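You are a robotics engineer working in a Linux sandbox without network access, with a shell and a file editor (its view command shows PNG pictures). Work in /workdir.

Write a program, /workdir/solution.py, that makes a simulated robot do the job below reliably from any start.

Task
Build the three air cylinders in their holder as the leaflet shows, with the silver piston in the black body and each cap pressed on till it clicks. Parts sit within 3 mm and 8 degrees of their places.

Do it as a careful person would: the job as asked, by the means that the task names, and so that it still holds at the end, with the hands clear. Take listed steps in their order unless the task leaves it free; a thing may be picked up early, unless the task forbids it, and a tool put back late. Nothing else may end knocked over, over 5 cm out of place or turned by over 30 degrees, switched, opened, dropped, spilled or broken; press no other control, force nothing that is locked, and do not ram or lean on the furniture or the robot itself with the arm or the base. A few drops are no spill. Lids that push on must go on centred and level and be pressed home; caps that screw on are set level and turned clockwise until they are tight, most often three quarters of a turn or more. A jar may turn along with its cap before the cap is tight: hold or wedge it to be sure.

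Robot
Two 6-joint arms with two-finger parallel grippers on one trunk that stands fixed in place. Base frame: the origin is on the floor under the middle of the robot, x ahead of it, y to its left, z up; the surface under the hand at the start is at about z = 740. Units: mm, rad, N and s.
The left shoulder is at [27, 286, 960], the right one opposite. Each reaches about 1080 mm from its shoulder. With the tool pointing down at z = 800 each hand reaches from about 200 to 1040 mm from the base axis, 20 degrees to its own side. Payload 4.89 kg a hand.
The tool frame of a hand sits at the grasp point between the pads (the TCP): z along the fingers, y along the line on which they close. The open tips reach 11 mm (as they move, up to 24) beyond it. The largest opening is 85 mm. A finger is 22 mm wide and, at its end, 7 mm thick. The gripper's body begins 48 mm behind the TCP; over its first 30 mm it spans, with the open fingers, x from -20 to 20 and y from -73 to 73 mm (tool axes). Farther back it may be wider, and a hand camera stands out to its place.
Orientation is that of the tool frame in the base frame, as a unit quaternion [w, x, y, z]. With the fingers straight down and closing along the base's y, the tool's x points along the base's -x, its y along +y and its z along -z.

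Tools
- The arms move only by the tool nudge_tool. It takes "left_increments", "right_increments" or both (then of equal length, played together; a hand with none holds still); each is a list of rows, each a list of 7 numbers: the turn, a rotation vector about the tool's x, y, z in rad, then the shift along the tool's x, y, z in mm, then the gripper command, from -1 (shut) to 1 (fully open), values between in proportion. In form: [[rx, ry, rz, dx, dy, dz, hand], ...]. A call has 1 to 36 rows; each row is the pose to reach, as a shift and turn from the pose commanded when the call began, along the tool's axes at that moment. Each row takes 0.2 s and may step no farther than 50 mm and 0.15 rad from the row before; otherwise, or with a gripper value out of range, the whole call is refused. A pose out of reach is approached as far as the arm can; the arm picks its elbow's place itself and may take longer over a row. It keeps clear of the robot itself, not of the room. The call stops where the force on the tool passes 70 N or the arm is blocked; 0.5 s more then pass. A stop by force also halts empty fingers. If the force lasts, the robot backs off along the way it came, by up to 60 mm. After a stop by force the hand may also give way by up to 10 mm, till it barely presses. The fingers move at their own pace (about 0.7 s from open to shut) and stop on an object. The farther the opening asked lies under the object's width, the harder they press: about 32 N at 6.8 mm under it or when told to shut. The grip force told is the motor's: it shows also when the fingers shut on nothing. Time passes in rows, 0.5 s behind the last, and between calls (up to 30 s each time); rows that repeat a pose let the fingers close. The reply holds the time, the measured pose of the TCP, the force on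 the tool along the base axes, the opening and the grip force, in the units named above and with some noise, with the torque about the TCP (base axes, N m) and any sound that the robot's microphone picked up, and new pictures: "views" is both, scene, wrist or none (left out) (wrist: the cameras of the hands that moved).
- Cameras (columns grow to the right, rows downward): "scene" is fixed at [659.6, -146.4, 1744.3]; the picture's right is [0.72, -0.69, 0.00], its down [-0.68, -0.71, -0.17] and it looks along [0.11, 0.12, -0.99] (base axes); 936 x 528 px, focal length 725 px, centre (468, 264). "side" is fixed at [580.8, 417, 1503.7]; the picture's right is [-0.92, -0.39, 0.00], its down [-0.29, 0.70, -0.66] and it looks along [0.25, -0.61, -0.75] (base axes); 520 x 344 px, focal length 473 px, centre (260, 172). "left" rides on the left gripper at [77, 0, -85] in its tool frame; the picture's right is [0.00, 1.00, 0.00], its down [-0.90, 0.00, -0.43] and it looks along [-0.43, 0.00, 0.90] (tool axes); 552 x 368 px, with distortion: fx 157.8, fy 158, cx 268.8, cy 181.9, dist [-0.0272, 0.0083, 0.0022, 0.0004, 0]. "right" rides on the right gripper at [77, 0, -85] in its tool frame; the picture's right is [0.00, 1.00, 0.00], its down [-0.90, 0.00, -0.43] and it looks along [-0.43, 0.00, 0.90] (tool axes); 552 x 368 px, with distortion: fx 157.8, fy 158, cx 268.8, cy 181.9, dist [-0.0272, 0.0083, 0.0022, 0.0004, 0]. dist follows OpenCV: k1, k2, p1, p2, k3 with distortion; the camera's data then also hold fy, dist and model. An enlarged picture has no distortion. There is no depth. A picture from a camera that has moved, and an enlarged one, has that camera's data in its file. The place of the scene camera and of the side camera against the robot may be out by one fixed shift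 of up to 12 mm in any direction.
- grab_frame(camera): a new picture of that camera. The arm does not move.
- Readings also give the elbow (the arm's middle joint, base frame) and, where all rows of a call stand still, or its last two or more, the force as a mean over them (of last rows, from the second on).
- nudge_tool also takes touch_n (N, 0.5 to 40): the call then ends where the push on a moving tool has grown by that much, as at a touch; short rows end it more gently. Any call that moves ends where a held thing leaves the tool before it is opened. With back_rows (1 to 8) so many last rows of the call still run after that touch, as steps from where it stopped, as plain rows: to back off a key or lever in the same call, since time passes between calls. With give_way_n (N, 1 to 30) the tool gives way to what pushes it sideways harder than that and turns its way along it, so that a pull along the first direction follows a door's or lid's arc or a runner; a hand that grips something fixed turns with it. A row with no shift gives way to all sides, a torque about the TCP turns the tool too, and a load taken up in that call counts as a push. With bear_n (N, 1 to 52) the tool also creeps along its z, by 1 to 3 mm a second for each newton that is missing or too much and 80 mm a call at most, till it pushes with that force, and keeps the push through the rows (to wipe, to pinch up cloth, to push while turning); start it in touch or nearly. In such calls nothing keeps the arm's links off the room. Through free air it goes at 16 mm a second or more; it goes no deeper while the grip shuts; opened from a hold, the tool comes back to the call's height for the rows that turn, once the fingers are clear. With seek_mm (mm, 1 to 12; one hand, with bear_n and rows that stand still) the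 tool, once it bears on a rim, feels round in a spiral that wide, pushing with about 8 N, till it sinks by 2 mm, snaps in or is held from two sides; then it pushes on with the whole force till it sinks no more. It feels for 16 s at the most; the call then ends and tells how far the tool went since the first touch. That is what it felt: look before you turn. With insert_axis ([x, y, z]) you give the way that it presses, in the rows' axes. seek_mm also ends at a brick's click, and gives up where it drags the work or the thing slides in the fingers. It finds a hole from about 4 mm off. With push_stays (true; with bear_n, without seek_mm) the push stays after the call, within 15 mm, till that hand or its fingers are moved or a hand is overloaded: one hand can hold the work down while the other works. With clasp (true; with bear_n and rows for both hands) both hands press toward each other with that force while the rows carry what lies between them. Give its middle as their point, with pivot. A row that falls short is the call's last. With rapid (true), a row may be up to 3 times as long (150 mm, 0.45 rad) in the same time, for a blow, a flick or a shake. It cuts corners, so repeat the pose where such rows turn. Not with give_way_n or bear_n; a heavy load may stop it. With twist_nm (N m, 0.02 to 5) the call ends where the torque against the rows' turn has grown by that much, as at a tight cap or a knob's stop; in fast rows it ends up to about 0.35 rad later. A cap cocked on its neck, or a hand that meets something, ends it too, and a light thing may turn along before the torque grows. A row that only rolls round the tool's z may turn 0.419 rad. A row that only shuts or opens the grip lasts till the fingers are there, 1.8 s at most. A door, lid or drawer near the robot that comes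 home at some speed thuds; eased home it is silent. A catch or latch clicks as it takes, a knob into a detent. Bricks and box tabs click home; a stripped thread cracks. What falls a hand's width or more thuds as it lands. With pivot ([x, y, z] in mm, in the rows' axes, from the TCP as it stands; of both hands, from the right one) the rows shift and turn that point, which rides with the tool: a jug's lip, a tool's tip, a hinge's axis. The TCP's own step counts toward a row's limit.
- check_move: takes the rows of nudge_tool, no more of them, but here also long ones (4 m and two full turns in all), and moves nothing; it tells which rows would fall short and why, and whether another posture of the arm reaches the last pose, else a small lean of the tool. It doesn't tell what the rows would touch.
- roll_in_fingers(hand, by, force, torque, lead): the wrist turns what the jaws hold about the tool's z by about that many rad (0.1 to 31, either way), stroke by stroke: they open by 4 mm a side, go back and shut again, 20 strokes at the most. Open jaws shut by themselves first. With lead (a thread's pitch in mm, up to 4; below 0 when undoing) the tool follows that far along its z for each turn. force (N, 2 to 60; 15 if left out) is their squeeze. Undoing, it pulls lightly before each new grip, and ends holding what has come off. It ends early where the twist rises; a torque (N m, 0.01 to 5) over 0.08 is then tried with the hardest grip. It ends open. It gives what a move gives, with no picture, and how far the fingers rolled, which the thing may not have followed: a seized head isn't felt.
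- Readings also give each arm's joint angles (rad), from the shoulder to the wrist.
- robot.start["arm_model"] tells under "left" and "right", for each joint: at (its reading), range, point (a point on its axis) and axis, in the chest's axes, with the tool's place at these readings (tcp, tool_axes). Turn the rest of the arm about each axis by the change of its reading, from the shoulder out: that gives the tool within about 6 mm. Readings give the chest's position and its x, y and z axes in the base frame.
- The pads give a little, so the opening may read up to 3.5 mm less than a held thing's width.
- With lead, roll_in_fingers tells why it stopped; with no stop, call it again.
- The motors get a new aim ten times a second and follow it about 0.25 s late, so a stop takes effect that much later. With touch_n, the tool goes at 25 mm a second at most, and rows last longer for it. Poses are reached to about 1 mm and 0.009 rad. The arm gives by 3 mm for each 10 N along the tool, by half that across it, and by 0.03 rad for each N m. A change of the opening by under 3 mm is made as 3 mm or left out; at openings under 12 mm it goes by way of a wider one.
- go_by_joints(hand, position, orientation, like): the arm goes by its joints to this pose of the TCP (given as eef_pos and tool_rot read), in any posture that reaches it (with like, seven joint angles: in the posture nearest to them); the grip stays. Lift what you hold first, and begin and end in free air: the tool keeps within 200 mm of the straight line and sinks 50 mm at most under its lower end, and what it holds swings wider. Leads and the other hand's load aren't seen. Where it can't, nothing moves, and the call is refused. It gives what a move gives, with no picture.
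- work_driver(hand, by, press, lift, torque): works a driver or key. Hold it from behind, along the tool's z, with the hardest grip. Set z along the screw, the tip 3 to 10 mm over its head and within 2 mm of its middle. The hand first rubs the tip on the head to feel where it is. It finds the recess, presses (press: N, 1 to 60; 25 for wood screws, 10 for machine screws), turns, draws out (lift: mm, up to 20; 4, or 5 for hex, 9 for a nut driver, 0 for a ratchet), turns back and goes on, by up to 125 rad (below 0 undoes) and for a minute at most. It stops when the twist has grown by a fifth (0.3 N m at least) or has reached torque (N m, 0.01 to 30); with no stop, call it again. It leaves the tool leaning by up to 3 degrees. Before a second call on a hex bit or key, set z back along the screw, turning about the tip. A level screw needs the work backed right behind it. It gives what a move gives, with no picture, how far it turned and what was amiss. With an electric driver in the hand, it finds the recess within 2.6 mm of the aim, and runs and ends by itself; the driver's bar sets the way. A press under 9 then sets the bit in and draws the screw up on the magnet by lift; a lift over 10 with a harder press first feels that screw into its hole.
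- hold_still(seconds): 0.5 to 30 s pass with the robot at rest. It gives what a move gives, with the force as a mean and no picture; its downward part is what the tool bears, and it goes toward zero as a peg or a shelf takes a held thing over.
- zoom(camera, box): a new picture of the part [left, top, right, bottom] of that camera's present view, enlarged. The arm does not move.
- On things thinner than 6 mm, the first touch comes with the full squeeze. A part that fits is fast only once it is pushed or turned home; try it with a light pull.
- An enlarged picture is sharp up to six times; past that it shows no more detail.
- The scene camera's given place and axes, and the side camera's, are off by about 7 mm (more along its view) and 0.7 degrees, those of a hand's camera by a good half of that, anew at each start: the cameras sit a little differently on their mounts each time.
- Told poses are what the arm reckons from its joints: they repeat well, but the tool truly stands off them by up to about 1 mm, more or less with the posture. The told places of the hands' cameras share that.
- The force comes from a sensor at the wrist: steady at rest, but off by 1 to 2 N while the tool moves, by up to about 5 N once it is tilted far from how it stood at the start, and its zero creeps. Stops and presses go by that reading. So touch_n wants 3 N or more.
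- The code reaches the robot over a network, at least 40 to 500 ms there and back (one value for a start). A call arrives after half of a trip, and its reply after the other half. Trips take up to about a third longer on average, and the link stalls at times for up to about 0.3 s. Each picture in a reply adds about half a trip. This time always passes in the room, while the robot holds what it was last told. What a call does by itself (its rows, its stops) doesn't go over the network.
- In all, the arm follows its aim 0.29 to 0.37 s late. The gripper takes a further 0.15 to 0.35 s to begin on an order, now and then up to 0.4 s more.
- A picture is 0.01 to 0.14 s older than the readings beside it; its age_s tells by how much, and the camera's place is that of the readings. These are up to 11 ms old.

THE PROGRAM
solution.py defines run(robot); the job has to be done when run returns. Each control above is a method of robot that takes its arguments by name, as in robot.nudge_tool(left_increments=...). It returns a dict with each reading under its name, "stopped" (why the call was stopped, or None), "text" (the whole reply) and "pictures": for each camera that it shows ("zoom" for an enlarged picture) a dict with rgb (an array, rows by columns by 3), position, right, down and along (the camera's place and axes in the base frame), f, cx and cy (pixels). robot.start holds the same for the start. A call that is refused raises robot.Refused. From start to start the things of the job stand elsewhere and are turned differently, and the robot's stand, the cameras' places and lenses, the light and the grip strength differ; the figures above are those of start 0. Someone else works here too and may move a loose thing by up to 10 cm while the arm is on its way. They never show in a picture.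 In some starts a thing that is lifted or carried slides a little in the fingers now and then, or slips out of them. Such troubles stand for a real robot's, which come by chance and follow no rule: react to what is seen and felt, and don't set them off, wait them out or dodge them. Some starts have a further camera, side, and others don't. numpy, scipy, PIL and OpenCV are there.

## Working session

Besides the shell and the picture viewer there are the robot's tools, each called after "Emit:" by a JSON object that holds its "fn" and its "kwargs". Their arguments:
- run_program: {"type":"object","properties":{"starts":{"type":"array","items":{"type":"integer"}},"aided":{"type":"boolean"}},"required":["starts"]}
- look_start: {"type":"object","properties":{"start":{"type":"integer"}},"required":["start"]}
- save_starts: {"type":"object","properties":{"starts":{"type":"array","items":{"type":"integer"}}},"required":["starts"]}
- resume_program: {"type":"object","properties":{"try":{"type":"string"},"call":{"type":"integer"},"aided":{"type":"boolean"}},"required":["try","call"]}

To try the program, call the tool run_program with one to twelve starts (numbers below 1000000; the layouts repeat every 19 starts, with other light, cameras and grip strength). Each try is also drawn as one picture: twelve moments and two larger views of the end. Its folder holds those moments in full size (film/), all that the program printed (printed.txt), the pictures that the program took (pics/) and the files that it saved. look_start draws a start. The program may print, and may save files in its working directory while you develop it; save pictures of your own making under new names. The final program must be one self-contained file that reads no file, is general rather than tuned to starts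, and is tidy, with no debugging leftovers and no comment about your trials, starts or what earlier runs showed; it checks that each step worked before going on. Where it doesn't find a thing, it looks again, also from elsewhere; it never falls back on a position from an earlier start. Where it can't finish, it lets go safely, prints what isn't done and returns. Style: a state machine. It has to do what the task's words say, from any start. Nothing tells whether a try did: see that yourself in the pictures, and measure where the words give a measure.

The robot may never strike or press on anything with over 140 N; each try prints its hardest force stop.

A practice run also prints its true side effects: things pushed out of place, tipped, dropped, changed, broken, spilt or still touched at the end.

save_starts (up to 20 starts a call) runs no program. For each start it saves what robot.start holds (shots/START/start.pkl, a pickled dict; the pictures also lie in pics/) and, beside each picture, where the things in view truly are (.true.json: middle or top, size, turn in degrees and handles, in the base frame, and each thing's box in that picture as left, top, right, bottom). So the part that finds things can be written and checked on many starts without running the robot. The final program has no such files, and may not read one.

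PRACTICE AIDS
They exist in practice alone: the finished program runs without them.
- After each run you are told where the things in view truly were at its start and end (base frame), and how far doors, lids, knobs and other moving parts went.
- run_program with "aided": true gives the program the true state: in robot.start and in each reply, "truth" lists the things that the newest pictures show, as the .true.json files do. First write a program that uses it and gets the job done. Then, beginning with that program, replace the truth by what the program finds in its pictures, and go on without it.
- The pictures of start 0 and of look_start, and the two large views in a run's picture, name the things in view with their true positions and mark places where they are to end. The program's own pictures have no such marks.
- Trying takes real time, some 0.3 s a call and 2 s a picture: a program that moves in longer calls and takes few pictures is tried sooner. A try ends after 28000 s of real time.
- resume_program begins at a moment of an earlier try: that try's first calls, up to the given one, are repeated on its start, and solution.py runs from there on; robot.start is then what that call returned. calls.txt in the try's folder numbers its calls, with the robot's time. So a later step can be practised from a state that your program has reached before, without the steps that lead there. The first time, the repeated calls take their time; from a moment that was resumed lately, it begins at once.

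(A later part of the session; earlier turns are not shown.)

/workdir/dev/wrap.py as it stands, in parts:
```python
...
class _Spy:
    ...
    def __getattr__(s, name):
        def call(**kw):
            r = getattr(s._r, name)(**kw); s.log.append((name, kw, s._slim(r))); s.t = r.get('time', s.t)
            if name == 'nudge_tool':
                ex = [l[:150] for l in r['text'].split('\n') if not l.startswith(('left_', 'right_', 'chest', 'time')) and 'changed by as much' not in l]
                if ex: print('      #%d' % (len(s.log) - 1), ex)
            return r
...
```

Emit:
{"fn": "run_program", "kwargs": {"starts": [20,21,22,23,24,25,26,27], "aided": true}}

```text
start 20: the program ran to its end; ended at 500 s after 303 calls; force stops 0; side effects: none; picture: runs/005_start20/film.png
truly, at the start (base frame, mm): red cylinder body middle [684.0, -90.0, 752.0], turned -11.0 degrees; black piston middle [709.0, 100.0, 760.0], turned 23.0 degrees; return spring middle [760.0, 202.0, 748.0], turned 125.0 degrees; black cylinder body middle [868.0, 229.0, 752.0], turned -58.0 degrees; silver piston middle [638.0, 172.0, 760.0], turned 142.0 degrees; return spring middle [743.0, -67.0, 748.0], turned 151.0 degrees; silver cylinder body middle [907.0, -91.0, 752.0], turned -131.0 degrees; black piston middle [680.0, 47.0, 760.0], turned -123.0 degrees; return spring middle [874.0, -184.0, 748.0], turned -8.0 degrees; blue cylinder cap middle [895.0, 41.0, 747.0], turned 18.0 degrees; blue cylinder cap middle [822.0, -281.0, 747.0], turned 163.0 degrees; blue cylinder cap middle [827.0, -199.0, 747.0], turned 85.0 degrees; folded teal t-shirt middle [796.0, 549.0, 792.0], turned -90.0 degrees; folded teal t-shirt middle [804.0, 549.0, 771.0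], turned -89.0 degrees; folded teal t-shirt middle [792.0, 554.0, 750.0], turned -91.0 degrees
truly, at the end (base frame, mm): red cylinder body middle [839.0, 60.0, 762.0], turned 3.0 degrees; black piston middle [841.0, -79.0, 774.0], turned 8.0 degrees; return spring middle [839.0, 60.0, 768.0], turned 123.0 degrees; black cylinder body middle [839.0, -10.0, 763.0], turned -73.0 degrees; silver piston middle [638.0, 172.0, 760.0], turned 142.0 degrees; return spring middle [841.0, -79.0, 768.0], turned 147.0 degrees; silver cylinder body middle [841.0, -80.0, 762.0], turned -120.0 degrees; black piston middle [839.0, 60.0, 774.0], turned -116.0 degrees; return spring middle [874.0, -184.0, 748.0], turned -8.0 degrees; blue cylinder cap middle [895.0, 41.0, 747.0], turned 18.0 degrees; blue cylinder cap middle [839.0, 60.0, 779.0], turned -165.0 degrees; blue cylinder cap middle [841.0, -80.0, 779.0], turned 89.0 degrees
right joints allow a turn about the tool's z of: [3.142, -2.793]"]
  454 #277 cap0 align slid [-0.82  0.07  0.86] tilt 0.2 score 0.92
      #279 ["right joints allow a turn about the tool's z of: [3.142, -2.793]"]
      #280 ["right joints allow a turn about the tool's z of: [3.142, -2.793]"]
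      #281 ["right joints allow a turn about the tool's z of: [3.142, -2.793]"]
      #282 ["right joints allow a turn about the tool's z of: [3.142, -2.793]"]
  462 #279 cap0 insert off [ 0.19 -0.23] z 771.7
      #283 ["right joints allow a turn about the tool's z of: [3.142, -2.793]", 'heard: snap']
  464 #283 cap0 press off [2.08 0.64] z 766.2
      #284 ["right joints allow a turn about the tool's z of: [3.142, -2.793]"]
      #285 ["right joints allow a turn about the tool's z of: [3.142, -2.793]"]
  470 #286 cap0 verify [([-0.2, 0.8], 0.95), ([-0.7, 0.4], 0.82), ([-0.2, 0.3], 1.02), ([-0.4, 0.8], 0.99)]
      #287 ["right joints allow a turn about the tool's z of: [3.316, -2.618]"]
  473 #287 cap2 locate right lean 0.00 yaw 0.56 cost 1 [ 825. -181.] 0.90
      #289 ["right joints allow a turn about the tool's z of: [3.491, -2.618]"]
      #291 ["right joints allow a turn about the tool's z of: [3.491, -2.618]"]
      #292 ["right joints allow a turn about the tool's z of: [3.491, -2.618]"]
  479 #289 cap2 pick gap 39.7
      #293 ["right joints allow a turn about the tool's z of: [3.142, -2.793]"]
  482 #293 cap2 align slid [-0.6   0.04  0.52] tilt 0.1 score 0.93
      #295 ["right joints allow a turn about the tool's z of: [3.142, -2.793]"]
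      #296 ["right joints allow a turn about the tool's z of: [3.142, -2.793]"]
      #297 ["right joints allow a turn about the tool's z of: [3.142, -2.793]"]
  489 #295 cap2 insert off [0.38 0.27] z 772.0
      #298 ["right joints allow a turn about the tool's z of: [3.142, -2.793]", 'heard: snap']
  491 #298 cap2 press off [1.26 0.18] z 768.0
      #299 ["right joints allow a turn about the tool's z of: [3.142, -2.793]"]
      #300 ["right joints allow a turn about the tool's z of: [3.142, -2.793]"]
  495 #301 cap2 verify [([0.8, 0.6], 0.96), ([0.9, 1.0], 0.85), ([0.3, 0.8], 0.98), ([0.6, 0.6], 0.96)]
      #302 ["right joints allow a turn about the tool's z of: [3.142, -2.793]"]
      #303 ["right joints allow a turn about the tool's z of: [3.142, -2.793]"]
  500 #302  finish 
Not done: silver piston of the middle cylinder.
Not done: spring of the middle cylinder.
Not done: cap of the middle cylinder.
wall 1257 cpu 132

start 21: the program ran to its end; ended at 520 s after 279 calls; force stops 0; side effects: none; picture: runs/005_start21/film.png
truly, at the start (base frame, mm): red cylinder body middle [734.0, 193.0, 752.0], turned 169.0 degrees; black piston middle [648.0, 92.0, 760.0], turned -174.0 degrees; return spring middle [861.0, 161.0, 748.0], turned -140.0 degrees; black cylinder body middle [928.0, 178.0, 752.0], turned -88.0 degrees; silver piston middle [931.0, 108.0, 760.0], turned 122.0 degrees; return spring middle [914.0, -282.0, 748.0], turned -45.0 degrees; silver cylinder body middle [834.0, -367.0, 752.0], turned 41.0 degrees; black piston middle [779.0, -231.0, 760.0], turned -52.0 degrees; return spring middle [653.0, -170.0, 748.0], turned 147.0 degrees; blue cylinder cap middle [898.0, 17.0, 747.0], turned -54.0 degrees; blue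 cylinder cap middle [773.0, -172.0, 747.0], turned -69.0 degrees; blue cylinder cap middle [755.0, 29.0, 747.0], turned 94.0 degrees
truly, at the end (base frame, mm): red cylinder body middle [840.0, 10.0, 762.0], turned 153.0 degrees; black piston middle [840.0, 10.0, 774.0], turned 174.0 degrees; return spring middle [857.0, 131.0, 748.0], turned -129.0 degrees; black cylinder body middle [840.0, -60.0, 762.0], turned -104.0 degrees; silver piston middle [841.0, -60.0, 774.0], turned 111.0 degrees; silver cylinder body middle [840.0, -130.0, 763.0], turned 57.0 degrees; black piston middle [750.0, -232.0, 748.0], turned -63.0 degrees; return spring middle [840.0, -60.0, 768.0], turned 146.0 degrees; blue cylinder cap middle [898.0, 17.0, 747.0], turned -54.0 degrees; blue cylinder cap middle [840.0, 10.0, 779.0], turned -59.0 degrees; blue cylinder cap middle [840.0, -60.0, 779.0], turned 86.0 degrees
252 cap0 align slid [-0.3   0.68  0.73] tilt 0.1 score 0.93
      #254 ["right joints allow a turn about the tool's z of: [3.142, -2.793]"]
      #255 ["right joints allow a turn about the tool's z of: [3.142, -2.793]"]
      #256 ["right joints allow a turn about the tool's z of: [3.142, -2.793]"]
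      #257 ["right joints allow a turn about the tool's z of: [3.142, -2.793]"]
      #258 ["right joints allow a turn about the tool's z of: [3.142, -2.793]"]
  480 #254 cap0 insert off [-0.63  0.06] z 771.6
      #259 ["right joints allow a turn about the tool's z of: [3.142, -2.793]", 'heard: snap']
  483 #259 cap0 press off [1.2  0.32] z 769.1
      #260 ["right joints allow a turn about the tool's z of: [3.142, -2.793]"]
      #261 ["right joints allow a turn about the tool's z of: [3.142, -2.793]"]
  487 #262 cap0 verify [([0.8, 0.8], 0.96), ([-0.0, 0.8], 0.82), ([0.2, 0.2], 1.08), ([0.5, 0.8], 0.97)]
      #263 ["right joints allow a turn about the tool's z of: [3.142, -2.793]"]
  489 #263 cap1 locate right lean 0.00 yaw 0.57 cost 0 [754.  29.] 0.77
      #265 ["right joints allow a turn about the tool's z of: [3.142, -2.793]"]
      #267 ["right joints allow a turn about the tool's z of: [3.142, -2.793]"]
      #268 ["right joints allow a turn about the tool's z of: [3.142, -2.793]"]
  497 #265 cap1 pick gap 40.0
      #269 ["right joints allow a turn about the tool's z of: [3.142, -2.793]"]
  500 #269 cap1 align slid [-0.65  0.51  0.35] tilt 0.1 score 0.94
      #271 ["right joints allow a turn about the tool's z of: [3.142, -2.793]"]
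      #272 ["right joints allow a turn about the tool's z of: [3.142, -2.793]"]
      #273 ["right joints allow a turn about the tool's z of: [3.142, -2.793]"]
  508 #271 cap1 insert off [ 0.42 -0.16] z 771.7
      #274 ["right joints allow a turn about the tool's z of: [3.142, -2.793]", 'heard: snap']
  510 #274 cap1 press off [ 1.02 -0.24] z 768.8
      #275 ["right joints allow a turn about the tool's z of: [3.142, -2.793]"]
      #276 ["right joints allow a turn about the tool's z of: [3.142, -2.793]"]
  514 #277 cap1 verify [([0.8, 0.5], 0.94), ([0.7, 0.8], 0.93), ([0.2, 0.8], 1.07), ([0.5, 0.5], 0.96)]
      #278 ["right joints allow a turn about the tool's z of: [3.142, -2.793]"]
      #279 ["right joints allow a turn about the tool's z of: [3.142, -2.793]"]
  520 #278  finish 
Not done: black piston of the right cylinder.
Not done: spring of the right cylinder.
Not done: cap of the right cylinder.
wall 1237 cpu 98

start 22: the program ran to its end; ended at 349 s after 218 calls; force stops 0; side effects: none; picture: runs/005_start22/film.png
truly, at the start (base frame, mm): red cylinder body middle [713.0, 185.0, 752.0], turned -95.0 degrees; black piston middle [918.0, 62.0, 760.0], turned -121.0 degrees; return spring middle [819.0, 103.0, 748.0], turned 148.0 degrees; black cylinder body middle [828.0, 156.0, 752.0], turned 125.0 degrees; silver piston middle [885.0, -55.0, 760.0], turned 40.0 degrees; return spring middle [720.0, -296.0, 748.0], turned 11.0 degrees; silver cylinder body middle [769.0, -358.0, 752.0], turned 110.0 degrees; black piston middle [921.0, -277.0, 760.0], turned 126.0 degrees; return spring middle [906.0, -338.0, 748.0], turned 157.0 degrees; blue cylinder cap middle [753.0, -20.0, 747.0], turned -30.0 degrees; blue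 cylinder cap middle [766.0, -188.0, 747.0], turned 58.0 degrees; blue cylinder cap middle [664.0, -158.0, 747.0], turned -42.0 degrees; folded teal t-shirt middle [796.0, 449.0, 792.0], turned -90.0 degrees; folded teal t-shirt middle [803.0, 449.0, 771.0], turned -89.0 degrees
truly, at the end (base frame, mm): red cylinder body middle [839.0, -40.0, 762.0], turned -110.0 degrees; black piston middle [840.0, -180.0, 774.0], turned -134.0 degrees; return spring middle [839.0, -180.0, 768.0], turned 114.0 degrees; black cylinder body middle [840.0, -109.0, 762.0], turned 110.0 degrees; silver piston middle [840.0, -109.0, 774.0], turned 38.0 degrees; return spring middle [840.0, -40.0, 768.0], turned 30.0 degrees; silver cylinder body middle [840.0, -180.0, 762.0], turned 120.0 degrees; black piston middle [840.0, -40.0, 774.0], turned 145.0 degrees; blue cylinder cap middle [840.0, -109.0, 779.0], turned -38.0 degrees; blue cylinder cap middle [839.0, -40.0, 779.0], turned 69.0 degrees; blue cylinder cap middle [840.0, -180.0, 779.0], turned -49.0 degrees
ol's z of: [3.142, -2.793]"]
      #192 ["right joints allow a turn about the tool's z of: [3.142, -2.793]"]
  306 #189 cap1 pick gap 40.0
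      #193 ["right joints allow a turn about the tool's z of: [3.142, -2.793]"]
  308 #193 cap1 align slid [-0.35 -0.33 -0.22] tilt 0.0 score 0.92
      #195 ["right joints allow a turn about the tool's z of: [3.142, -2.793]"]
      #196 ["right joints allow a turn about the tool's z of: [3.142, -2.793]"]
      #197 ["right joints allow a turn about the tool's z of: [3.142, -2.793]"]
  315 #195 cap1 insert off [ 0.13 -0.24] z 771.5
      #198 ["right joints allow a turn about the tool's z of: [3.142, -2.793]", 'heard: snap']
  318 #198 cap1 press off [0.83 0.21] z 769.9
      #199 ["right joints allow a turn about the tool's z of: [3.142, -2.793]"]
      #200 ["right joints allow a turn about the tool's z of: [3.142, -2.793]"]
  321 #201 cap1 verify [([0.5, 0.6], 0.94), ([0.3, 0.5], 0.93), ([0.2, 0.2], 1.07), ([0.3, 0.6], 0.95)]
      #202 ["right joints allow a turn about the tool's z of: [3.142, -2.793]"]
  323 #202 cap2 locate right lean 0.00 yaw 0.41 cost 0 [ 664. -158.] 0.74
      #204 ["right joints allow a turn about the tool's z of: [3.142, -2.793]"]
      #206 ["right joints allow a turn about the tool's z of: [3.142, -2.793]"]
      #207 ["right joints allow a turn about the tool's z of: [3.142, -2.793]"]
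  329 #204 cap2 pick gap 39.7
      #208 ["right joints allow a turn about the tool's z of: [3.142, -2.793]"]
  332 #208 cap2 align slid [-0.36 -0.04  0.43] tilt 0.1 score 0.92
      #210 ["right joints allow a turn about the tool's z of: [3.142, -2.793]"]
      #211 ["right joints allow a turn about the tool's z of: [3.142, -2.793]"]
      #212 ["right joints allow a turn about the tool's z of: [3.142, -2.793]"]
  339 #210 cap2 insert off [ 0.2  -0.03] z 771.3
      #213 ["right joints allow a turn about the tool's z of: [3.142, -2.793]", 'heard: snap']
  341 #213 cap2 press off [1.57 0.25] z 769.1
      #214 ["right joints allow a turn about the tool's z of: [3.142, -2.793]"]
      #215 ["right joints allow a turn about the tool's z of: [3.142, -2.793]"]
  345 #216 cap2 verify [([0.1, -0.0], 0.93), ([-0.7, -0.2], 0.82), ([-0.5, 0.0], 1.16), ([-0.7, -0.2], 0.91)]
      #217 ["right joints allow a turn about the tool's z of: [3.142, -2.793]"]
      #218 ["right joints allow a turn about the tool's z of: [3.142, -2.793]"]
  349 #217  finish 
All three cylinders are built, and each cap clicked.
wall 813 cpu 35

start 23: the program ran to its end; ended at 371 s after 220 calls; force stops 0; side effects: none; picture: runs/005_start23/film.png
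truly, at the start (base frame, mm): red cylinder body middle [714.0, -78.0, 752.0], turned 170.0 degrees; black piston middle [806.0, 156.0, 760.0], turned 60.0 degrees; return spring middle [838.0, 115.0, 748.0], turned 25.0 degrees; black cylinder body middle [719.0, 206.0, 752.0], turned 32.0 degrees; silver piston middle [761.0, 112.0, 760.0], turned -180.0 degrees; return spring middle [719.0, 68.0, 748.0], turned 29.0 degrees; silver cylinder body middle [746.0, -294.0, 752.0], turned -135.0 degrees; black piston middle [796.0, -402.0, 760.0], turned 73.0 degrees; return spring middle [624.0, -256.0, 748.0], turned 128.0 degrees; blue cylinder cap middle [762.0, 16.0, 747.0], turned -27.0 degrees; blue cylinder cap middle [729.0, -220.0, 747.0], turned -109.0 degrees; blue cylinder cap middle [911.0, -7.0, 747.0], turned 34.0 degrees; folded teal t-shirt middle [796.0, 499.0, 792.0], turned -90.0 degrees; folded teal t-shirt middle [804.0, 499.0, 771.0], turned -89.0 degrees; folded teal t-shirt middle [792.0, 504.0, 750.0], turned -91.0 degrees
truly, at the end (base frame, mm): red cylinder body middle [840.0, 9.0, 762.0], turned 173.0 degrees; black piston middle [839.0, -131.0, 774.0], turned 49.0 degrees; return spring middle [839.0, -130.0, 768.0], turned 23.0 degrees; black cylinder body middle [841.0, -60.0, 762.0], turned 12.0 degrees; silver piston middle [841.0, -61.0, 774.0], turned 167.0 degrees; return spring middle [841.0, -61.0, 768.0], turned 26.0 degrees; silver cylinder body middle [840.0, -130.0, 762.0], turned -124.0 degrees; black piston middle [839.0, 10.0, 774.0], turned 102.0 degrees; return spring middle [839.0, 10.0, 768.0], turned 132.0 degrees; blue cylinder cap middle [840.0, 9.0, 779.0], turned -28.0 degrees; blue cylinder cap middle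 [841.0, -60.0, 779.0], turned -101.0 degrees; blue cylinder cap middle [840.0, -130.0, 779.0], turned 29.0 degrees
ht joints allow a turn about the tool's z of: [3.142, -2.793]"]
  326 #193 cap1 align slid [-0.5  -0.18  0.15] tilt 0.1 score 0.93
      #195 ["right joints allow a turn about the tool's z of: [3.142, -2.793]"]
      #196 ["right joints allow a turn about the tool's z of: [3.142, -2.793]"]
      #197 ["right joints allow a turn about the tool's z of: [3.142, -2.793]"]
      #198 ["right joints allow a turn about the tool's z of: [3.142, -2.793]"]
      #199 ["right joints allow a turn about the tool's z of: [3.142, -2.793]"]
  336 #195 cap1 insert off [0.24 0.39] z 771.7
      #200 ["right joints allow a turn about the tool's z of: [3.142, -2.793]", 'heard: snap']
  338 #200 cap1 press off [0.4  1.12] z 770.2
      #201 ["right joints allow a turn about the tool's z of: [3.142, -2.793]"]
      #202 ["right joints allow a turn about the tool's z of: [3.142, -2.793]"]
  342 #203 cap1 verify [([0.9, 0.2], 0.93), ([1.1, -0.2], 0.89), ([0.9, -0.1], 0.97), ([0.7, 0.1], 0.97)]
      #204 ["right joints allow a turn about the tool's z of: [3.142, -2.793]"]
  344 #204 cap2 locate right lean 0.15 yaw 0.45 cost 9 [912.  -8.] 0.95
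      #206 ["right joints allow a turn about the tool's z of: [3.142, -2.793]"]
      #208 ["right joints allow a turn about the tool's z of: [3.142, -2.793]"]
      #209 ["right joints allow a turn about the tool's z of: [3.142, -2.793]"]
  350 #206 cap2 pick gap 39.6
      #210 ["right joints allow a turn about the tool's z of: [3.142, -2.793]"]
  353 #210 cap2 align slid [-0.06 -0.21  0.27] tilt 0.1 score 0.95
      #212 ["right joints allow a turn about the tool's z of: [3.142, -2.793]"]
      #213 ["right joints allow a turn about the tool's z of: [3.142, -2.793]"]
      #214 ["right joints allow a turn about the tool's z of: [3.142, -2.793]"]
  360 #212 cap2 insert off [-0.09  0.11] z 771.4
      #215 ["right joints allow a turn about the tool's z of: [3.142, -2.793]", 'heard: snap']
  362 #215 cap2 press off [0.88 0.71] z 769.3
      #216 ["right joints allow a turn about the tool's z of: [3.142, -2.793]"]
      #217 ["right joints allow a turn about the tool's z of: [3.142, -2.793]"]
  366 #218 cap2 verify [([0.2, 0.3], 0.94), ([-0.9, -0.2], 0.81), ([0.2, 0.1], 1.09), ([-0.1, 0.2], 0.97)]
      #219 ["right joints allow a turn about the tool's z of: [3.142, -2.793]"]
      #220 ["right joints allow a turn about the tool's z of: [3.142, -2.793]"]
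  371 #219  finish 
All three cylinders are built, and each cap clicked.
wall 759 cpu 38

start 24: the program ran to its end; ended at 1059 s after 489 calls; force stops 0; side effects: none; picture: runs/005_start24/film.png
truly, at the start (base frame, mm): red cylinder body middle [764.0, -131.0, 752.0], turned 70.0 degrees; black piston middle [751.0, 92.0, 760.0], turned 32.0 degrees; return spring middle [791.0, 161.0, 748.0], turned 54.0 degrees; black cylinder body middle [810.0, 87.0, 752.0], turned -115.0 degrees; silver piston middle [892.0, 106.0, 760.0], turned 67.0 degrees; return spring middle [774.0, -289.0, 748.0], turned -99.0 degrees; silver cylinder body middle [910.0, -396.0, 752.0], turned -91.0 degrees; black piston middle [687.0, -378.0, 760.0], turned 41.0 degrees; return spring middle [781.0, -74.0, 748.0], turned -51.0 degrees; blue cylinder cap middle [668.0, -61.0, 747.0], turned 50.0 degrees; blue cylinder cap middle [1019.0, -484.0, 747.0], turned 56.0 degrees; blue cylinder cap middle [813.0, 9.0, 747.0], turned 106.0 degrees; folded teal t-shirt middle [796.0, 399.0, 792.0], turned -90.0 degrees; folded teal t-shirt middle [803.0, 399.0, 771.0], turned -89.0 degrees; folded teal t-shirt middle [791.0, 404.0, 750.0], turned -91.0 degrees
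truly, at the end (base frame, mm): red cylinder body middle [764.0, -131.0, 752.0], turned 70.0 degrees; black piston middle [751.0, 92.0, 760.0], turned 32.0 degrees; return spring middle [791.0, 161.0, 748.0], turned 54.0 degrees; black cylinder body middle [840.0, -159.0, 762.0], turned -134.0 degrees; silver piston middle [839.0, -158.0, 774.0], turned 47.0 degrees; return spring middle [839.0, -158.0, 768.0], turned -90.0 degrees; silver cylinder body middle [840.0, -229.0, 762.0], turned -157.0 degrees; black piston middle [841.0, -229.0, 774.0], turned -87.0 degrees; return spring middle [841.0, -229.0, 768.0], turned 165.0 degrees; blue cylinder cap middle [840.0, -159.0, 779.0], turned 33.0 degrees; blue cylinder cap middle [680.0, -181.0, 747.0], turned 80.0 degrees; blue cylinder cap middle [840.0, -229.0, 779.0], turned 47.0 degrees; folded teal t-shirt middle [796.0, 399.0, 792.0], turned -90.0 degrees
he tool's z of: [3.142, -2.793]"]
      #467 ["right joints allow a turn about the tool's z of: [3.142, -2.793]", 'the right tool went since the first touch: [1.9, 1.3, 0.0]']
  992 #462 cap2 insert off [2.51 1.84] z 785.2
      #468 ["right joints allow a turn about the tool's z of: [3.142, -2.793]"]
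  993 #468 cap2 align slid [-0.27  0.12  0.2 ] tilt 0.1 score 0.90
      #470 ["right joints allow a turn about the tool's z of: [3.142, -2.793]"]
      #471 ["right joints allow a turn about the tool's z of: [3.142, -2.793]"]
      #472 ["right joints allow a turn about the tool's z of: [3.142, -2.793]"]
      #473 ["right joints allow a turn about the tool's z of: [3.142, -2.793]"]
      #474 ["right joints allow a turn about the tool's z of: [3.142, -2.793]", 'the right tool went since the first touch: [2.3, 1.1, 0.0]']
 1018 #470 cap2 insert off [3.15 1.84] z 784.8
      #475 ["right joints allow a turn about the tool's z of: [3.142, -2.793]"]
 1019 #475 cap2 align slid [-0.28 -0.25 -0.1 ] tilt 0.0 score 0.93
      #477 ["right joints allow a turn about the tool's z of: [3.142, -2.793]"]
      #478 ["right joints allow a turn about the tool's z of: [3.142, -2.793]"]
      #479 ["right joints allow a turn about the tool's z of: [3.142, -2.793]"]
      #480 ["right joints allow a turn about the tool's z of: [3.142, -2.793]"]
      #481 ["right joints allow a turn about the tool's z of: [3.142, -2.793]"]
      #482 ["right joints allow a turn about the tool's z of: [3.142, -2.793]", 'the right tool went since the first touch: [2.2, 1.5, 0.0]']
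 1045 #477 cap2 insert off [2.61 1.97] z 784.8
Setback in insert: the cap does not go in
      #483 ["right joints allow a turn about the tool's z of: [3.142, -2.793]"]
      #484 ["right joints allow a turn about the tool's z of: [3.142, -2.793]"]
      #485 ["right joints allow a turn about the tool's z of: [3.142, -2.793]"]
      #486 ["right joints allow a turn about the tool's z of: [3.142, -2.793]"]
      #487 ["right joints allow a turn about the tool's z of: [3.142, -2.793]"]
 1055 #483 cap2 recover 
 1055 #488 cap2 skip 
      #488 ["right joints allow a turn about the tool's z of: [3.142, -2.793]"]
      #489 ["right joints allow a turn about the tool's z of: [3.142, -2.793]"]
 1059 #488  finish 
Not done: red body of the left cylinder.
Not done: black piston of the left cylinder.
Not done: spring of the left cylinder.
Not done: cap of the left cylinder.
Not done: cap of the right cylinder.
wall 2396 cpu 145

start 25: the program crashed; ended at 106 s after 65 calls; force stops 0; side effects: none; picture: runs/005_start25/film.png
truly, at the start (base frame, mm): red cylinder body middle [760.0, -66.0, 752.0], turned -57.0 degrees; black piston middle [795.0, 80.0, 760.0], turned 24.0 degrees; return spring middle [729.0, 231.0, 748.0], turned -84.0 degrees; black cylinder body middle [783.0, 152.0, 752.0], turned 14.0 degrees; silver piston middle [889.0, -86.0, 760.0], turned -166.0 degrees; return spring middle [931.0, -70.0, 748.0], turned 60.0 degrees; silver cylinder body middle [745.0, -144.0, 752.0], turned -31.0 degrees; black piston middle [686.0, -216.0, 760.0], turned 63.0 degrees; return spring middle [665.0, 45.0, 748.0], turned -14.0 degrees; blue cylinder cap middle [892.0, -287.0, 747.0], turned -49.0 degrees; blue cylinder cap middle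 [685.0, -316.0, 747.0], turned 50.0 degrees; blue cylinder cap middle [634.0, -114.0, 747.0], turned -179.0 degrees
truly, at the end (base frame, mm): red cylinder body middle [760.0, -66.0, 752.0], turned -57.0 degrees; black piston middle [795.0, 80.0, 760.0], turned 24.0 degrees; return spring middle [729.0, 231.0, 748.0], turned -84.0 degrees; black cylinder body middle [783.0, 152.0, 752.0], turned 14.0 degrees; silver piston middle [889.0, -86.0, 760.0], turned -166.0 degrees; return spring middle [931.0, -70.0, 748.0], turned 60.0 degrees; silver cylinder body middle [745.0, -144.0, 752.0], turned -31.0 degrees; black piston middle [686.0, -216.0, 760.0], turned 63.0 degrees; return spring middle [665.0, 45.0, 748.0], turned -14.0 degrees; blue cylinder cap middle [892.0, -287.0, 747.0], turned -49.0 degrees; blue cylinder cap middle [685.0, -316.0, 747.0], turned 50.0 degrees; blue cylinder cap middle [634.0, -114.0, 747.0], turned -179.0 degrees; leaflet middle [1081.0, -150.0, 873.0], turned -90.0 degrees

      #43 ["left joints allow a turn about the tool's z of: [1.745, -4.189]"]
      #45 ["left joints allow a turn about the tool's z of: [2.443, -3.491]"]
      #47 ["left joints allow a turn about the tool's z of: [2.793, -3.316]"]
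      #49 ["left joints allow a turn about the tool's z of: [3.142, -2.967]"]
      #51 ["left joints allow a turn about the tool's z of: [3.84, -2.094]"]
   84 #43 red body0 calibrate [([30.7, -55.9, 128.8], [813.5, -31.0]), ([0.0, 0.0, 0.0], None)]
Setback in calibrate: the hand camera's pictures of the rings do not agree
      #53 ["left joints allow a turn about the tool's z of: [3.84, -2.094]"]
   86 #53 red body0 recover 
      #54 ["left joints allow a turn about the tool's z of: [2.793, -3.142]"]
   90 #54 red body0 find_holder 
      #56 ["left joints allow a turn about the tool's z of: [1.745, -4.189]"]
      #58 ["left joints allow a turn about the tool's z of: [2.443, -3.491]"]
      #60 ["left joints allow a turn about the tool's z of: [2.793, -3.316]"]
      #62 ["left joints allow a turn about the tool's z of: [3.142, -2.967]"]
      #64 ["left joints allow a turn about the tool's z of: [3.84, -2.094]"]
  105 #56 red body0 calibrate [([102.8, -193.0, 169.6], [793.7, 4.0]), ([0.0, 0.0, 0.0], None)]
wall 193 cpu 13
Traceback (most recent call last):
  File "solution.py", line 1223, in run
    Job(spy).run()
    ~~~~~~~~~~~~^^
  File "solution.py", line 790, in run
    state = getattr(self, state.name.lower())()
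  File "solution.py", line 1205, in g
    out = f(s)
  File "solution.py", line 893, in calibrate
    arm.hue = np.median([table_hue(view, arm.holder) for view in views], 0)
                         ~~~~~~~~~^^^^^^^^^^^^^^^^^^
  File "solution.py", line 479, in table_hue
    return np.median(hue_of(view.colours(points)), 0)
                            ~~~~~~~~~~~~^^^^^^^^
  File "solution.py", line 313, in colours
    return sample(self.rgb, self.project(points)).astype(np.float32)
           ~~~~~~^^^^^^^^^^^^^^^^^^^^^^^^^^^^^^^^
  File "solution.py", line 260, in sample
    values = cv2.remap(image, pixels.reshape(-1, pixels.shape[-2], 2), None, cv2.INTER_LINEAR,
                              ~~~~~~~~~~~~~~^^^^^^^^^^^^^^^^^^^^^^^^^
ValueError: cannot reshape array of size 0 into shape (0,2)

start 26: the program ran to its end; ended at 442 s after 259 calls; force stops 0; side effects: none; picture: runs/005_start26/film.png
truly, at the start (base frame, mm): red cylinder body middle [899.0, 103.0, 752.0], turned -99.0 degrees; black piston middle [777.0, 36.0, 760.0], turned 41.0 degrees; return spring middle [920.0, 247.0, 748.0], turned -43.0 degrees; black cylinder body middle [845.0, 227.0, 752.0], turned -35.0 degrees; silver piston middle [896.0, 154.0, 760.0], turned 159.0 degrees; return spring middle [679.0, -75.0, 748.0], turned -22.0 degrees; silver cylinder body middle [742.0, 156.0, 752.0], turned -33.0 degrees; black piston middle [666.0, -247.0, 760.0], turned 97.0 degrees; return spring middle [777.0, -1.0, 748.0], turned 89.0 degrees; blue cylinder cap middle [663.0, 129.0, 747.0], turned 155.0 degrees; blue cylinder cap middle [782.0, -168.0, 747.0], turned 155.0 degrees; blue cylinder cap middle [935.0, 40.0, 747.0], turned 103.0 degrees
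truly, at the end (base frame, mm): red cylinder body middle [840.0, 61.0, 762.0], turned -158.0 degrees; black piston middle [840.0, -79.0, 774.0], turned 32.0 degrees; return spring middle [839.0, 60.0, 768.0], turned -67.0 degrees; black cylinder body middle [840.0, -11.0, 762.0], turned -49.0 degrees; silver piston middle [839.0, -11.0, 774.0], turned 150.0 degrees; return spring middle [840.0, -79.0, 768.0], turned -26.0 degrees; silver cylinder body middle [840.0, -80.0, 762.0], turned -50.0 degrees; black piston middle [840.0, 60.0, 774.0], turned 118.0 degrees; return spring middle [839.0, -10.0, 768.0], turned 77.0 degrees; blue cylinder cap middle [840.0, 61.0, 779.0], turned 163.0 degrees; blue cylinder cap middle [840.0, -11.0, 779.0], turned 173.0 degrees; blue cylinder cap middle [840.0, -80.0, 779.0], turned 99.0 degrees
 ["right joints allow a turn about the tool's z of: [3.142, -2.793]"]
  390 #232 cap1 align slid [-0.67  0.61 -0.02] tilt 0.1 score 0.94
      #234 ["right joints allow a turn about the tool's z of: [3.142, -2.793]"]
      #235 ["right joints allow a turn about the tool's z of: [3.142, -2.793]"]
      #236 ["right joints allow a turn about the tool's z of: [3.142, -2.793]"]
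      #237 ["right joints allow a turn about the tool's z of: [3.142, -2.793]"]
  398 #234 cap1 insert off [0.04 0.01] z 771.8
      #238 ["right joints allow a turn about the tool's z of: [3.142, -2.793]", 'heard: snap']
  401 #238 cap1 press off [1.1  0.94] z 769.2
      #239 ["right joints allow a turn about the tool's z of: [3.142, -2.793]"]
      #240 ["right joints allow a turn about the tool's z of: [3.142, -2.793]"]
  405 #241 cap1 verify [([0.2, -0.3], 0.92), ([-0.5, -0.2], 0.91), ([-1.5, 0.1], 1.04), ([-0.1, -0.3], 0.96)]
      #242 ["right joints allow a turn about the tool's z of: [3.142, -2.793]"]
      #243 ["left joints allow a turn about the tool's z of: [2.967, -3.142]"]
  412 #242 cap2 locate left lean 0.20 yaw -0.41 cost 12 [936.  42.] 0.83
      #245 ["left joints allow a turn about the tool's z of: [2.793, -3.142]"]
      #247 ["left joints allow a turn about the tool's z of: [2.793, -3.142]"]
      #248 ["left joints allow a turn about the tool's z of: [2.793, -3.142]"]
  420 #245 cap2 pick gap 39.6
      #249 ["left joints allow a turn about the tool's z of: [2.793, -3.142]"]
  423 #249 cap2 align slid [-0.24  0.42  0.45] tilt 0.2 score 0.98
      #251 ["left joints allow a turn about the tool's z of: [2.793, -3.142]"]
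      #252 ["left joints allow a turn about the tool's z of: [2.793, -3.142]"]
      #253 ["left joints allow a turn about the tool's z of: [2.793, -3.142]"]
  430 #251 cap2 insert off [ 0.27 -0.7 ] z 771.6
      #254 ["left joints allow a turn about the tool's z of: [2.793, -3.142]", 'heard: snap']
  432 #254 cap2 press off [ 1.3  -0.96] z 764.9
      #255 ["left joints allow a turn about the tool's z of: [2.793, -3.142]"]
      #256 ["left joints allow a turn about the tool's z of: [2.793, -3.142]"]
  436 #257 cap2 verify [([-0.1, 0.7], 0.96), ([-0.5, 1.3], 0.8), ([-0.3, 0.3], 1.06), ([-0.3, 0.9], 0.91)]
      #258 ["left joints allow a turn about the tool's z of: [2.793, -3.142]"]
      #259 ["left joints allow a turn about the tool's z of: [2.793, -3.142]"]
  442 #258  finish 
All three cylinders are built, and each cap clicked.
wall 849 cpu 74

start 27: the program ran to its end; ended at 455 s after 235 calls; force stops 0; side effects: none; picture: runs/005_start27/film.png
truly, at the start (base frame, mm): red cylinder body middle [769.0, 12.0, 752.0], turned 91.0 degrees; black piston middle [631.0, -66.0, 760.0], turned -112.0 degrees; return spring middle [774.0, -285.0, 748.0], turned 138.0 degrees; black cylinder body middle [702.0, -126.0, 752.0], turned 76.0 degrees; silver piston middle [637.0, -17.0, 760.0], turned -100.0 degrees; return spring middle [855.0, -337.0, 748.0], turned 149.0 degrees; silver cylinder body middle [766.0, -56.0, 752.0], turned 71.0 degrees; black piston middle [917.0, -289.0, 760.0], turned -103.0 degrees; return spring middle [725.0, -192.0, 748.0], turned 65.0 degrees; blue cylinder cap middle [1008.0, 96.0, 747.0], turned 29.0 degrees; blue cylinder cap middle [799.0, -381.0, 747.0], turned 8.0 degrees; blue cylinder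 cap middle [708.0, -357.0, 747.0], turned -136.0 degrees; folded teal t-shirt middle [796.0, 399.0, 792.0], turned -90.0 degrees; folded teal t-shirt middle [804.0, 399.0, 771.0], turned -89.0 degrees; folded teal t-shirt middle [792.0, 404.0, 750.0], turned -91.0 degrees
truly, at the end (base frame, mm): red cylinder body middle [841.0, -90.0, 762.0], turned 84.0 degrees; black piston middle [841.0, -90.0, 774.0], turned -120.0 degrees; return spring middle [840.0, -90.0, 768.0], turned 151.0 degrees; black cylinder body middle [841.0, -161.0, 762.0], turned 71.0 degrees; silver piston middle [841.0, -161.0, 774.0], turned -116.0 degrees; return spring middle [840.0, -230.0, 768.0], turned -164.0 degrees; silver cylinder body middle [840.0, -230.0, 762.0], turned 57.0 degrees; black piston middle [840.0, -230.0, 774.0], turned -98.0 degrees; return spring middle [841.0, -161.0, 768.0], turned 58.0 degrees; blue cylinder cap middle [840.0, -230.0, 779.0], turned 24.0 degrees; blue cylinder cap middle [841.0, -161.0, 779.0], turned 23.0 degrees; blue cylinder cap middle [841.0, -90.0, 779.0], turned -117.0 degrees; folded teal t-shirt middle [796.0, 399.0, 792.0], turned -90.0 degrees
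392 #207 cap1 align slid [-0.52 -0.16  0.  ] tilt 0.1 score 0.91
      #209 ["right joints allow a turn about the tool's z of: [3.142, -2.793]"]
      #210 ["right joints allow a turn about the tool's z of: [3.142, -2.793]"]
      #211 ["right joints allow a turn about the tool's z of: [3.142, -2.793]"]
  400 #209 cap1 insert off [0.13 0.34] z 771.7
      #212 ["right joints allow a turn about the tool's z of: [3.142, -2.793]", 'heard: snap']
  402 #212 cap1 press off [0.81 0.59] z 770.1
      #213 ["right joints allow a turn about the tool's z of: [3.142, -2.793]"]
      #214 ["right joints allow a turn about the tool's z of: [3.142, -2.793]"]
  406 #215 cap1 verify [([1.1, -0.1], 0.97), ([0.9, -0.1], 0.89), ([0.6, 0.2], 1.01), ([0.9, -0.2], 0.96)]
      #216 ["right joints allow a turn about the tool's z of: [3.142, -2.793]"]
      #217 ["left joints allow a turn about the tool's z of: [2.793, -3.142]"]
  415 #216 cap2 locate left lean 0.45 yaw -0.59 cost 28 [1008.   96.] 0.87
      #219 ["left joints allow a turn about the tool's z of: [2.618, -3.316]"]
      #221 ["left joints allow a turn about the tool's z of: [2.618, -3.316]"]
      #222 ["left joints allow a turn about the tool's z of: [2.618, -3.316]"]
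  424 #219 cap2 pick gap 40.0
      #223 ["left joints allow a turn about the tool's z of: [2.793, -3.142]"]
  429 #223 cap2 align slid [-0.17  0.    0.16] tilt 0.1 score 0.96
      #225 ["left joints allow a turn about the tool's z of: [2.793, -3.142]"]
      #226 ["left joints allow a turn about the tool's z of: [2.793, -3.142]"]
      #227 ["left joints allow a turn about the tool's z of: [2.793, -3.142]"]
      #228 ["left joints allow a turn about the tool's z of: [2.793, -3.142]"]
      #229 ["left joints allow a turn about the tool's z of: [2.793, -3.142]"]
  440 #225 cap2 insert off [0.04 0.06] z 772.1
      #230 ["left joints allow a turn about the tool's z of: [2.793, -3.142]", 'heard: snap']
  443 #230 cap2 press off [ 0.79 -0.78] z 770.3
      #231 ["left joints allow a turn about the tool's z of: [2.793, -3.142]"]
      #232 ["left joints allow a turn about the tool's z of: [2.793, -3.142]"]
  448 #233 cap2 verify [([0.6, -0.1], 0.93), ([0.3, 0.7], 0.8), ([0.1, 0.8], 1.07), ([0.4, 0.1], 0.93)]
      #234 ["left joints allow a turn about the tool's z of: [2.793, -3.142]"]
      #235 ["left joints allow a turn about the tool's z of: [2.793, -3.142]"]
  455 #234  finish 
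All three cylinders are built, and each cap clicked.
wall 828 cpu 61
```

```bash
cd /workdir; sed -i "s/if not l.startswith(('left_', 'right_', 'chest', 'time'))/if not l.startswith(('left', 'right', 'chest', 'time'))/" dev/wrap.py; grep -v "joints allow a turn about the tool's z of: \[[-0-9., ]*\]\"\]$" runs/005_start20/printed.txt | sed -E 's/"(left|right) joints allow[^"]*", //' | cut -c1-220 | head -90
```

```text
    5 #1 red body0 find_holder 
   35 #4 red body0 calibrate [([-0.0, 2.4, -6.7], [839.1, -10.4]), ([-1.2, 2.3, -1.5], [839.8, -10.8])]
   40 #25 red body0 survey cca:0.92 bbo:0.92 sbo:0.89 cca:0.85 cca:0.84 rbo:0.74 bpi:0.87 spi:0.93 ssp:0.89 bpi:0.78 ssp:0.87 ssp:0.79 spi:0.37 spi:0.34 bpi:0.34 ssp:0.33
   64 #41 red body0 locate left lean 0.00 yaw -0.69 cost 0 [682. -89.] 0.59
   71 #43 red body0 pick gap 39.7
   74 #47 red body0 align slid [-0.38  0.7   0.02] tilt 0.0 score 0.95
   82 #49 red body0 insert off [-0.25  0.47] z 749.6
   85 #54 red body0 verify [([-0.6, 0.4], 0.98)]
   87 #55 black body1 locate left lean 0.00 yaw -0.23 cost 0 [868. 229.] 0.96
   94 #57 black body1 pick gap 39.9
   98 #61 black body1 align slid [-0.66  0.9   0.24] tilt 0.1 score 0.93
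  105 #63 black body1 insert off [-0.15  0.03] z 749.8
  108 #68 black body1 verify [([-0.7, 0.1], 0.99)]
  117 #69 silver body2 locate right lean 0.05 yaw 0.37 cost 3 [907. -91.] 0.93
  124 #72 silver body2 pick gap 39.7
      #76 ['stopped in row 6 (right hand): the held thing left the tool; the commanded pose is now the measured one']
  126 #76 silver body2 align slid [0. 0. 0.] tilt 0.0 score 0.94
Setback in align: stopped in row 6 (right hand): the held thing left the tool; the commanded pose is now the measured one
  129 #77 silver body2 recover 
  133 #80 silver body2 survey cca:0.93 sbo:0.91 cca:0.87 cca:0.84 ssp:0.99 bpi:0.86 spi:0.90 ssp:0.87 bpi:0.76 ssp:0.77 spi:0.38 ssp:0.32
  158 #96 silver body2 locate right lean 0.05 yaw 0.25 cost 3 [903. -84.] 0.93
  165 #98 silver body2 pick gap 39.7
  168 #102 silver body2 align slid [-0.18  0.27  0.18] tilt 0.1 score 0.92
  178 #104 silver body2 insert off [0.49 0.36] z 749.9
  181 #111 silver body2 verify [([0.0, 0.1], 0.97)]
  188 #112 black piston0 locate left lean 0.00 yaw -0.54 cost 0 [680.  48.] 0.94
  196 #115 black piston0 pick gap 10.1
  198 #119 black piston0 align slid [-0.36  0.79  0.03] tilt -0.1 score 0.94
  206 #121 black piston0 insert off [ 0.14 -0.21] z 754.1
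  209 #126 black piston0 verify [([-0.5, 0.4], 0.93), ([-0.5, 0.3], 0.79)]
  211 #127 silver piston1 locate left lean 0.00 yaw -0.41 cost 0 [637. 172.] 0.90
  215 #129 silver piston1 survey cca:0.93 cca:0.92 ssp:1.01 cca:0.67 spi:0.93 ssp:0.89 bpi:0.78 ssp:0.72 spi:0.35 bpi:0.32
  291 #145 silver piston1 search spi:0.35 bpi:0.32 ssp:0.87 bpi:0.76 spi:0.82 cca:0.40 spi:0.32 cca:0.95 ssp:0.75 ssp:0.82 spi:0.41 spi:0.30 cca:0.93
  296 #176 silver piston1 locate right lean 0.30 yaw 0.18 cost 66 [ 956. -261.] 0.41
  296 #178 silver piston1 skip 
  300 #178 black piston2 locate right lean 0.00 yaw 0.68 cost 0 [708.  99.] 0.93
  306 #180 black piston2 pick gap 10.1
  309 #184 black piston2 align slid [-0.07 -0.06  0.24] tilt -0.1 score 0.98
  317 #186 black piston2 insert off [0.69 0.35] z 754.3
  320 #191 black piston2 verify [([0.1, 0.2], 0.88), ([0.3, 0.6], 0.85)]
  328 #192 spring0 locate left lean 0.00 yaw -0.30 cost 0 [759. 202.] 1.03
  334 #195 spring0 pick gap 14.5
  337 #199 spring0 align slid [0.12 0.24 0.14] tilt -0.0 score 1.05
  344 #201 spring0 insert off [ 0.33 -0.29] z 768.2
  348 #206 spring0 verify [([-0.5, 0.6], 0.92), ([-0.3, 0.4], 0.61), ([-0.2, 0.3], 1.02)]
  355 #207 spring2 locate right lean 0.00 yaw 0.48 cost 0 [744. -68.] 1.08
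  361 #210 spring2 pick gap 14.7
  363 #214 spring2 align slid [0.02 0.07 0.02] tilt 0.0 score 1.00
  373 #216 spring2 insert off [0.92 0.21] z 768.2
  376 #223 spring2 verify [([0.1, 0.3], 0.92), ([0.4, 0.8], 0.79), ([0.3, 0.8], 0.98)]
  379 #224 cap0 locate right lean 0.05 yaw 0.28 cost 3 [ 826. -200.] 0.86
  385 #226 cap0 pick gap 39.3
      #230 ['stopped in row 6 (right hand): the held thing left the tool; the commanded pose is now the measured one']
  387 #230 cap0 align slid [0. 0. 0.] tilt 0.0 score 0.94
Setback in align: stopped in row 6 (right hand): the held thing left the tool; the commanded pose is now the measured one
  390 #231 cap0 recover 
  394 #234 cap0 survey cca:0.95 cca:0.93 cca:0.92 spi:0.94 ssp:0.92 spi:0.33 bpi:0.32 spi:0.32 spi:0.31 spi:0.30
  415 #250 cap0 locate right lean 0.05 yaw 0.18 cost 3 [ 822. -282.] 0.89
  418 #252 cap0 pick gap 52.5
Setback in pick: the cap is no longer where it was
  420 #254 cap0 recover 
  423 #255 cap0 survey cca:0.95 cca:0.94 cca:0.90 spi:0.93 ssp:0.91 spi:0.37 spi:0.33
  444 #271 cap0 locate right lean 0.05 yaw 0.17 cost 3 [ 888. -278.] 0.87
  450 #273 cap0 pick gap 39.3
  454 #277 cap0 align slid [-0.82  0.07  0.86] tilt 0.2 score 0.92
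  462 #279 cap0 insert off [ 0.19 -0.23] z 771.7
      #283 ['heard: snap']
  464 #283 cap0 press off [2.08 0.64] z 766.2
  470 #286 cap0 verify [([-0.2, 0.8], 0.95), ([-0.7, 0.4], 0.82), ([-0.2, 0.3], 1.02), ([-0.4, 0.8], 0.99)]
  473 #287 cap2 locate right lean 0.00 yaw 0.56 cost 1 [ 825. -181.] 0.90
  479 #289 cap2 pick gap 39.7
  482 #293 cap2 align slid [-0.6   0.04  0.52] tilt 0.1 score 0.93
  489 #295 cap2 insert off [0.38 0.27] z 772.0
      #298 ['heard: snap']
  491 #298 cap2 press off [1.26 0.18] z 768.0
  495 #301 cap2 verify [([0.8, 0.6], 0.96), ([0.9, 1.0], 0.85), ([0.3, 0.8], 0.98), ([0.6, 0.6], 0.96)]
  500 #302  finish 
Not done: silver piston of the middle cylinder.
Not done: spring of the middle cylinder.
Not done: cap of the middle cylinder.
wall 1257 cpu 132
```

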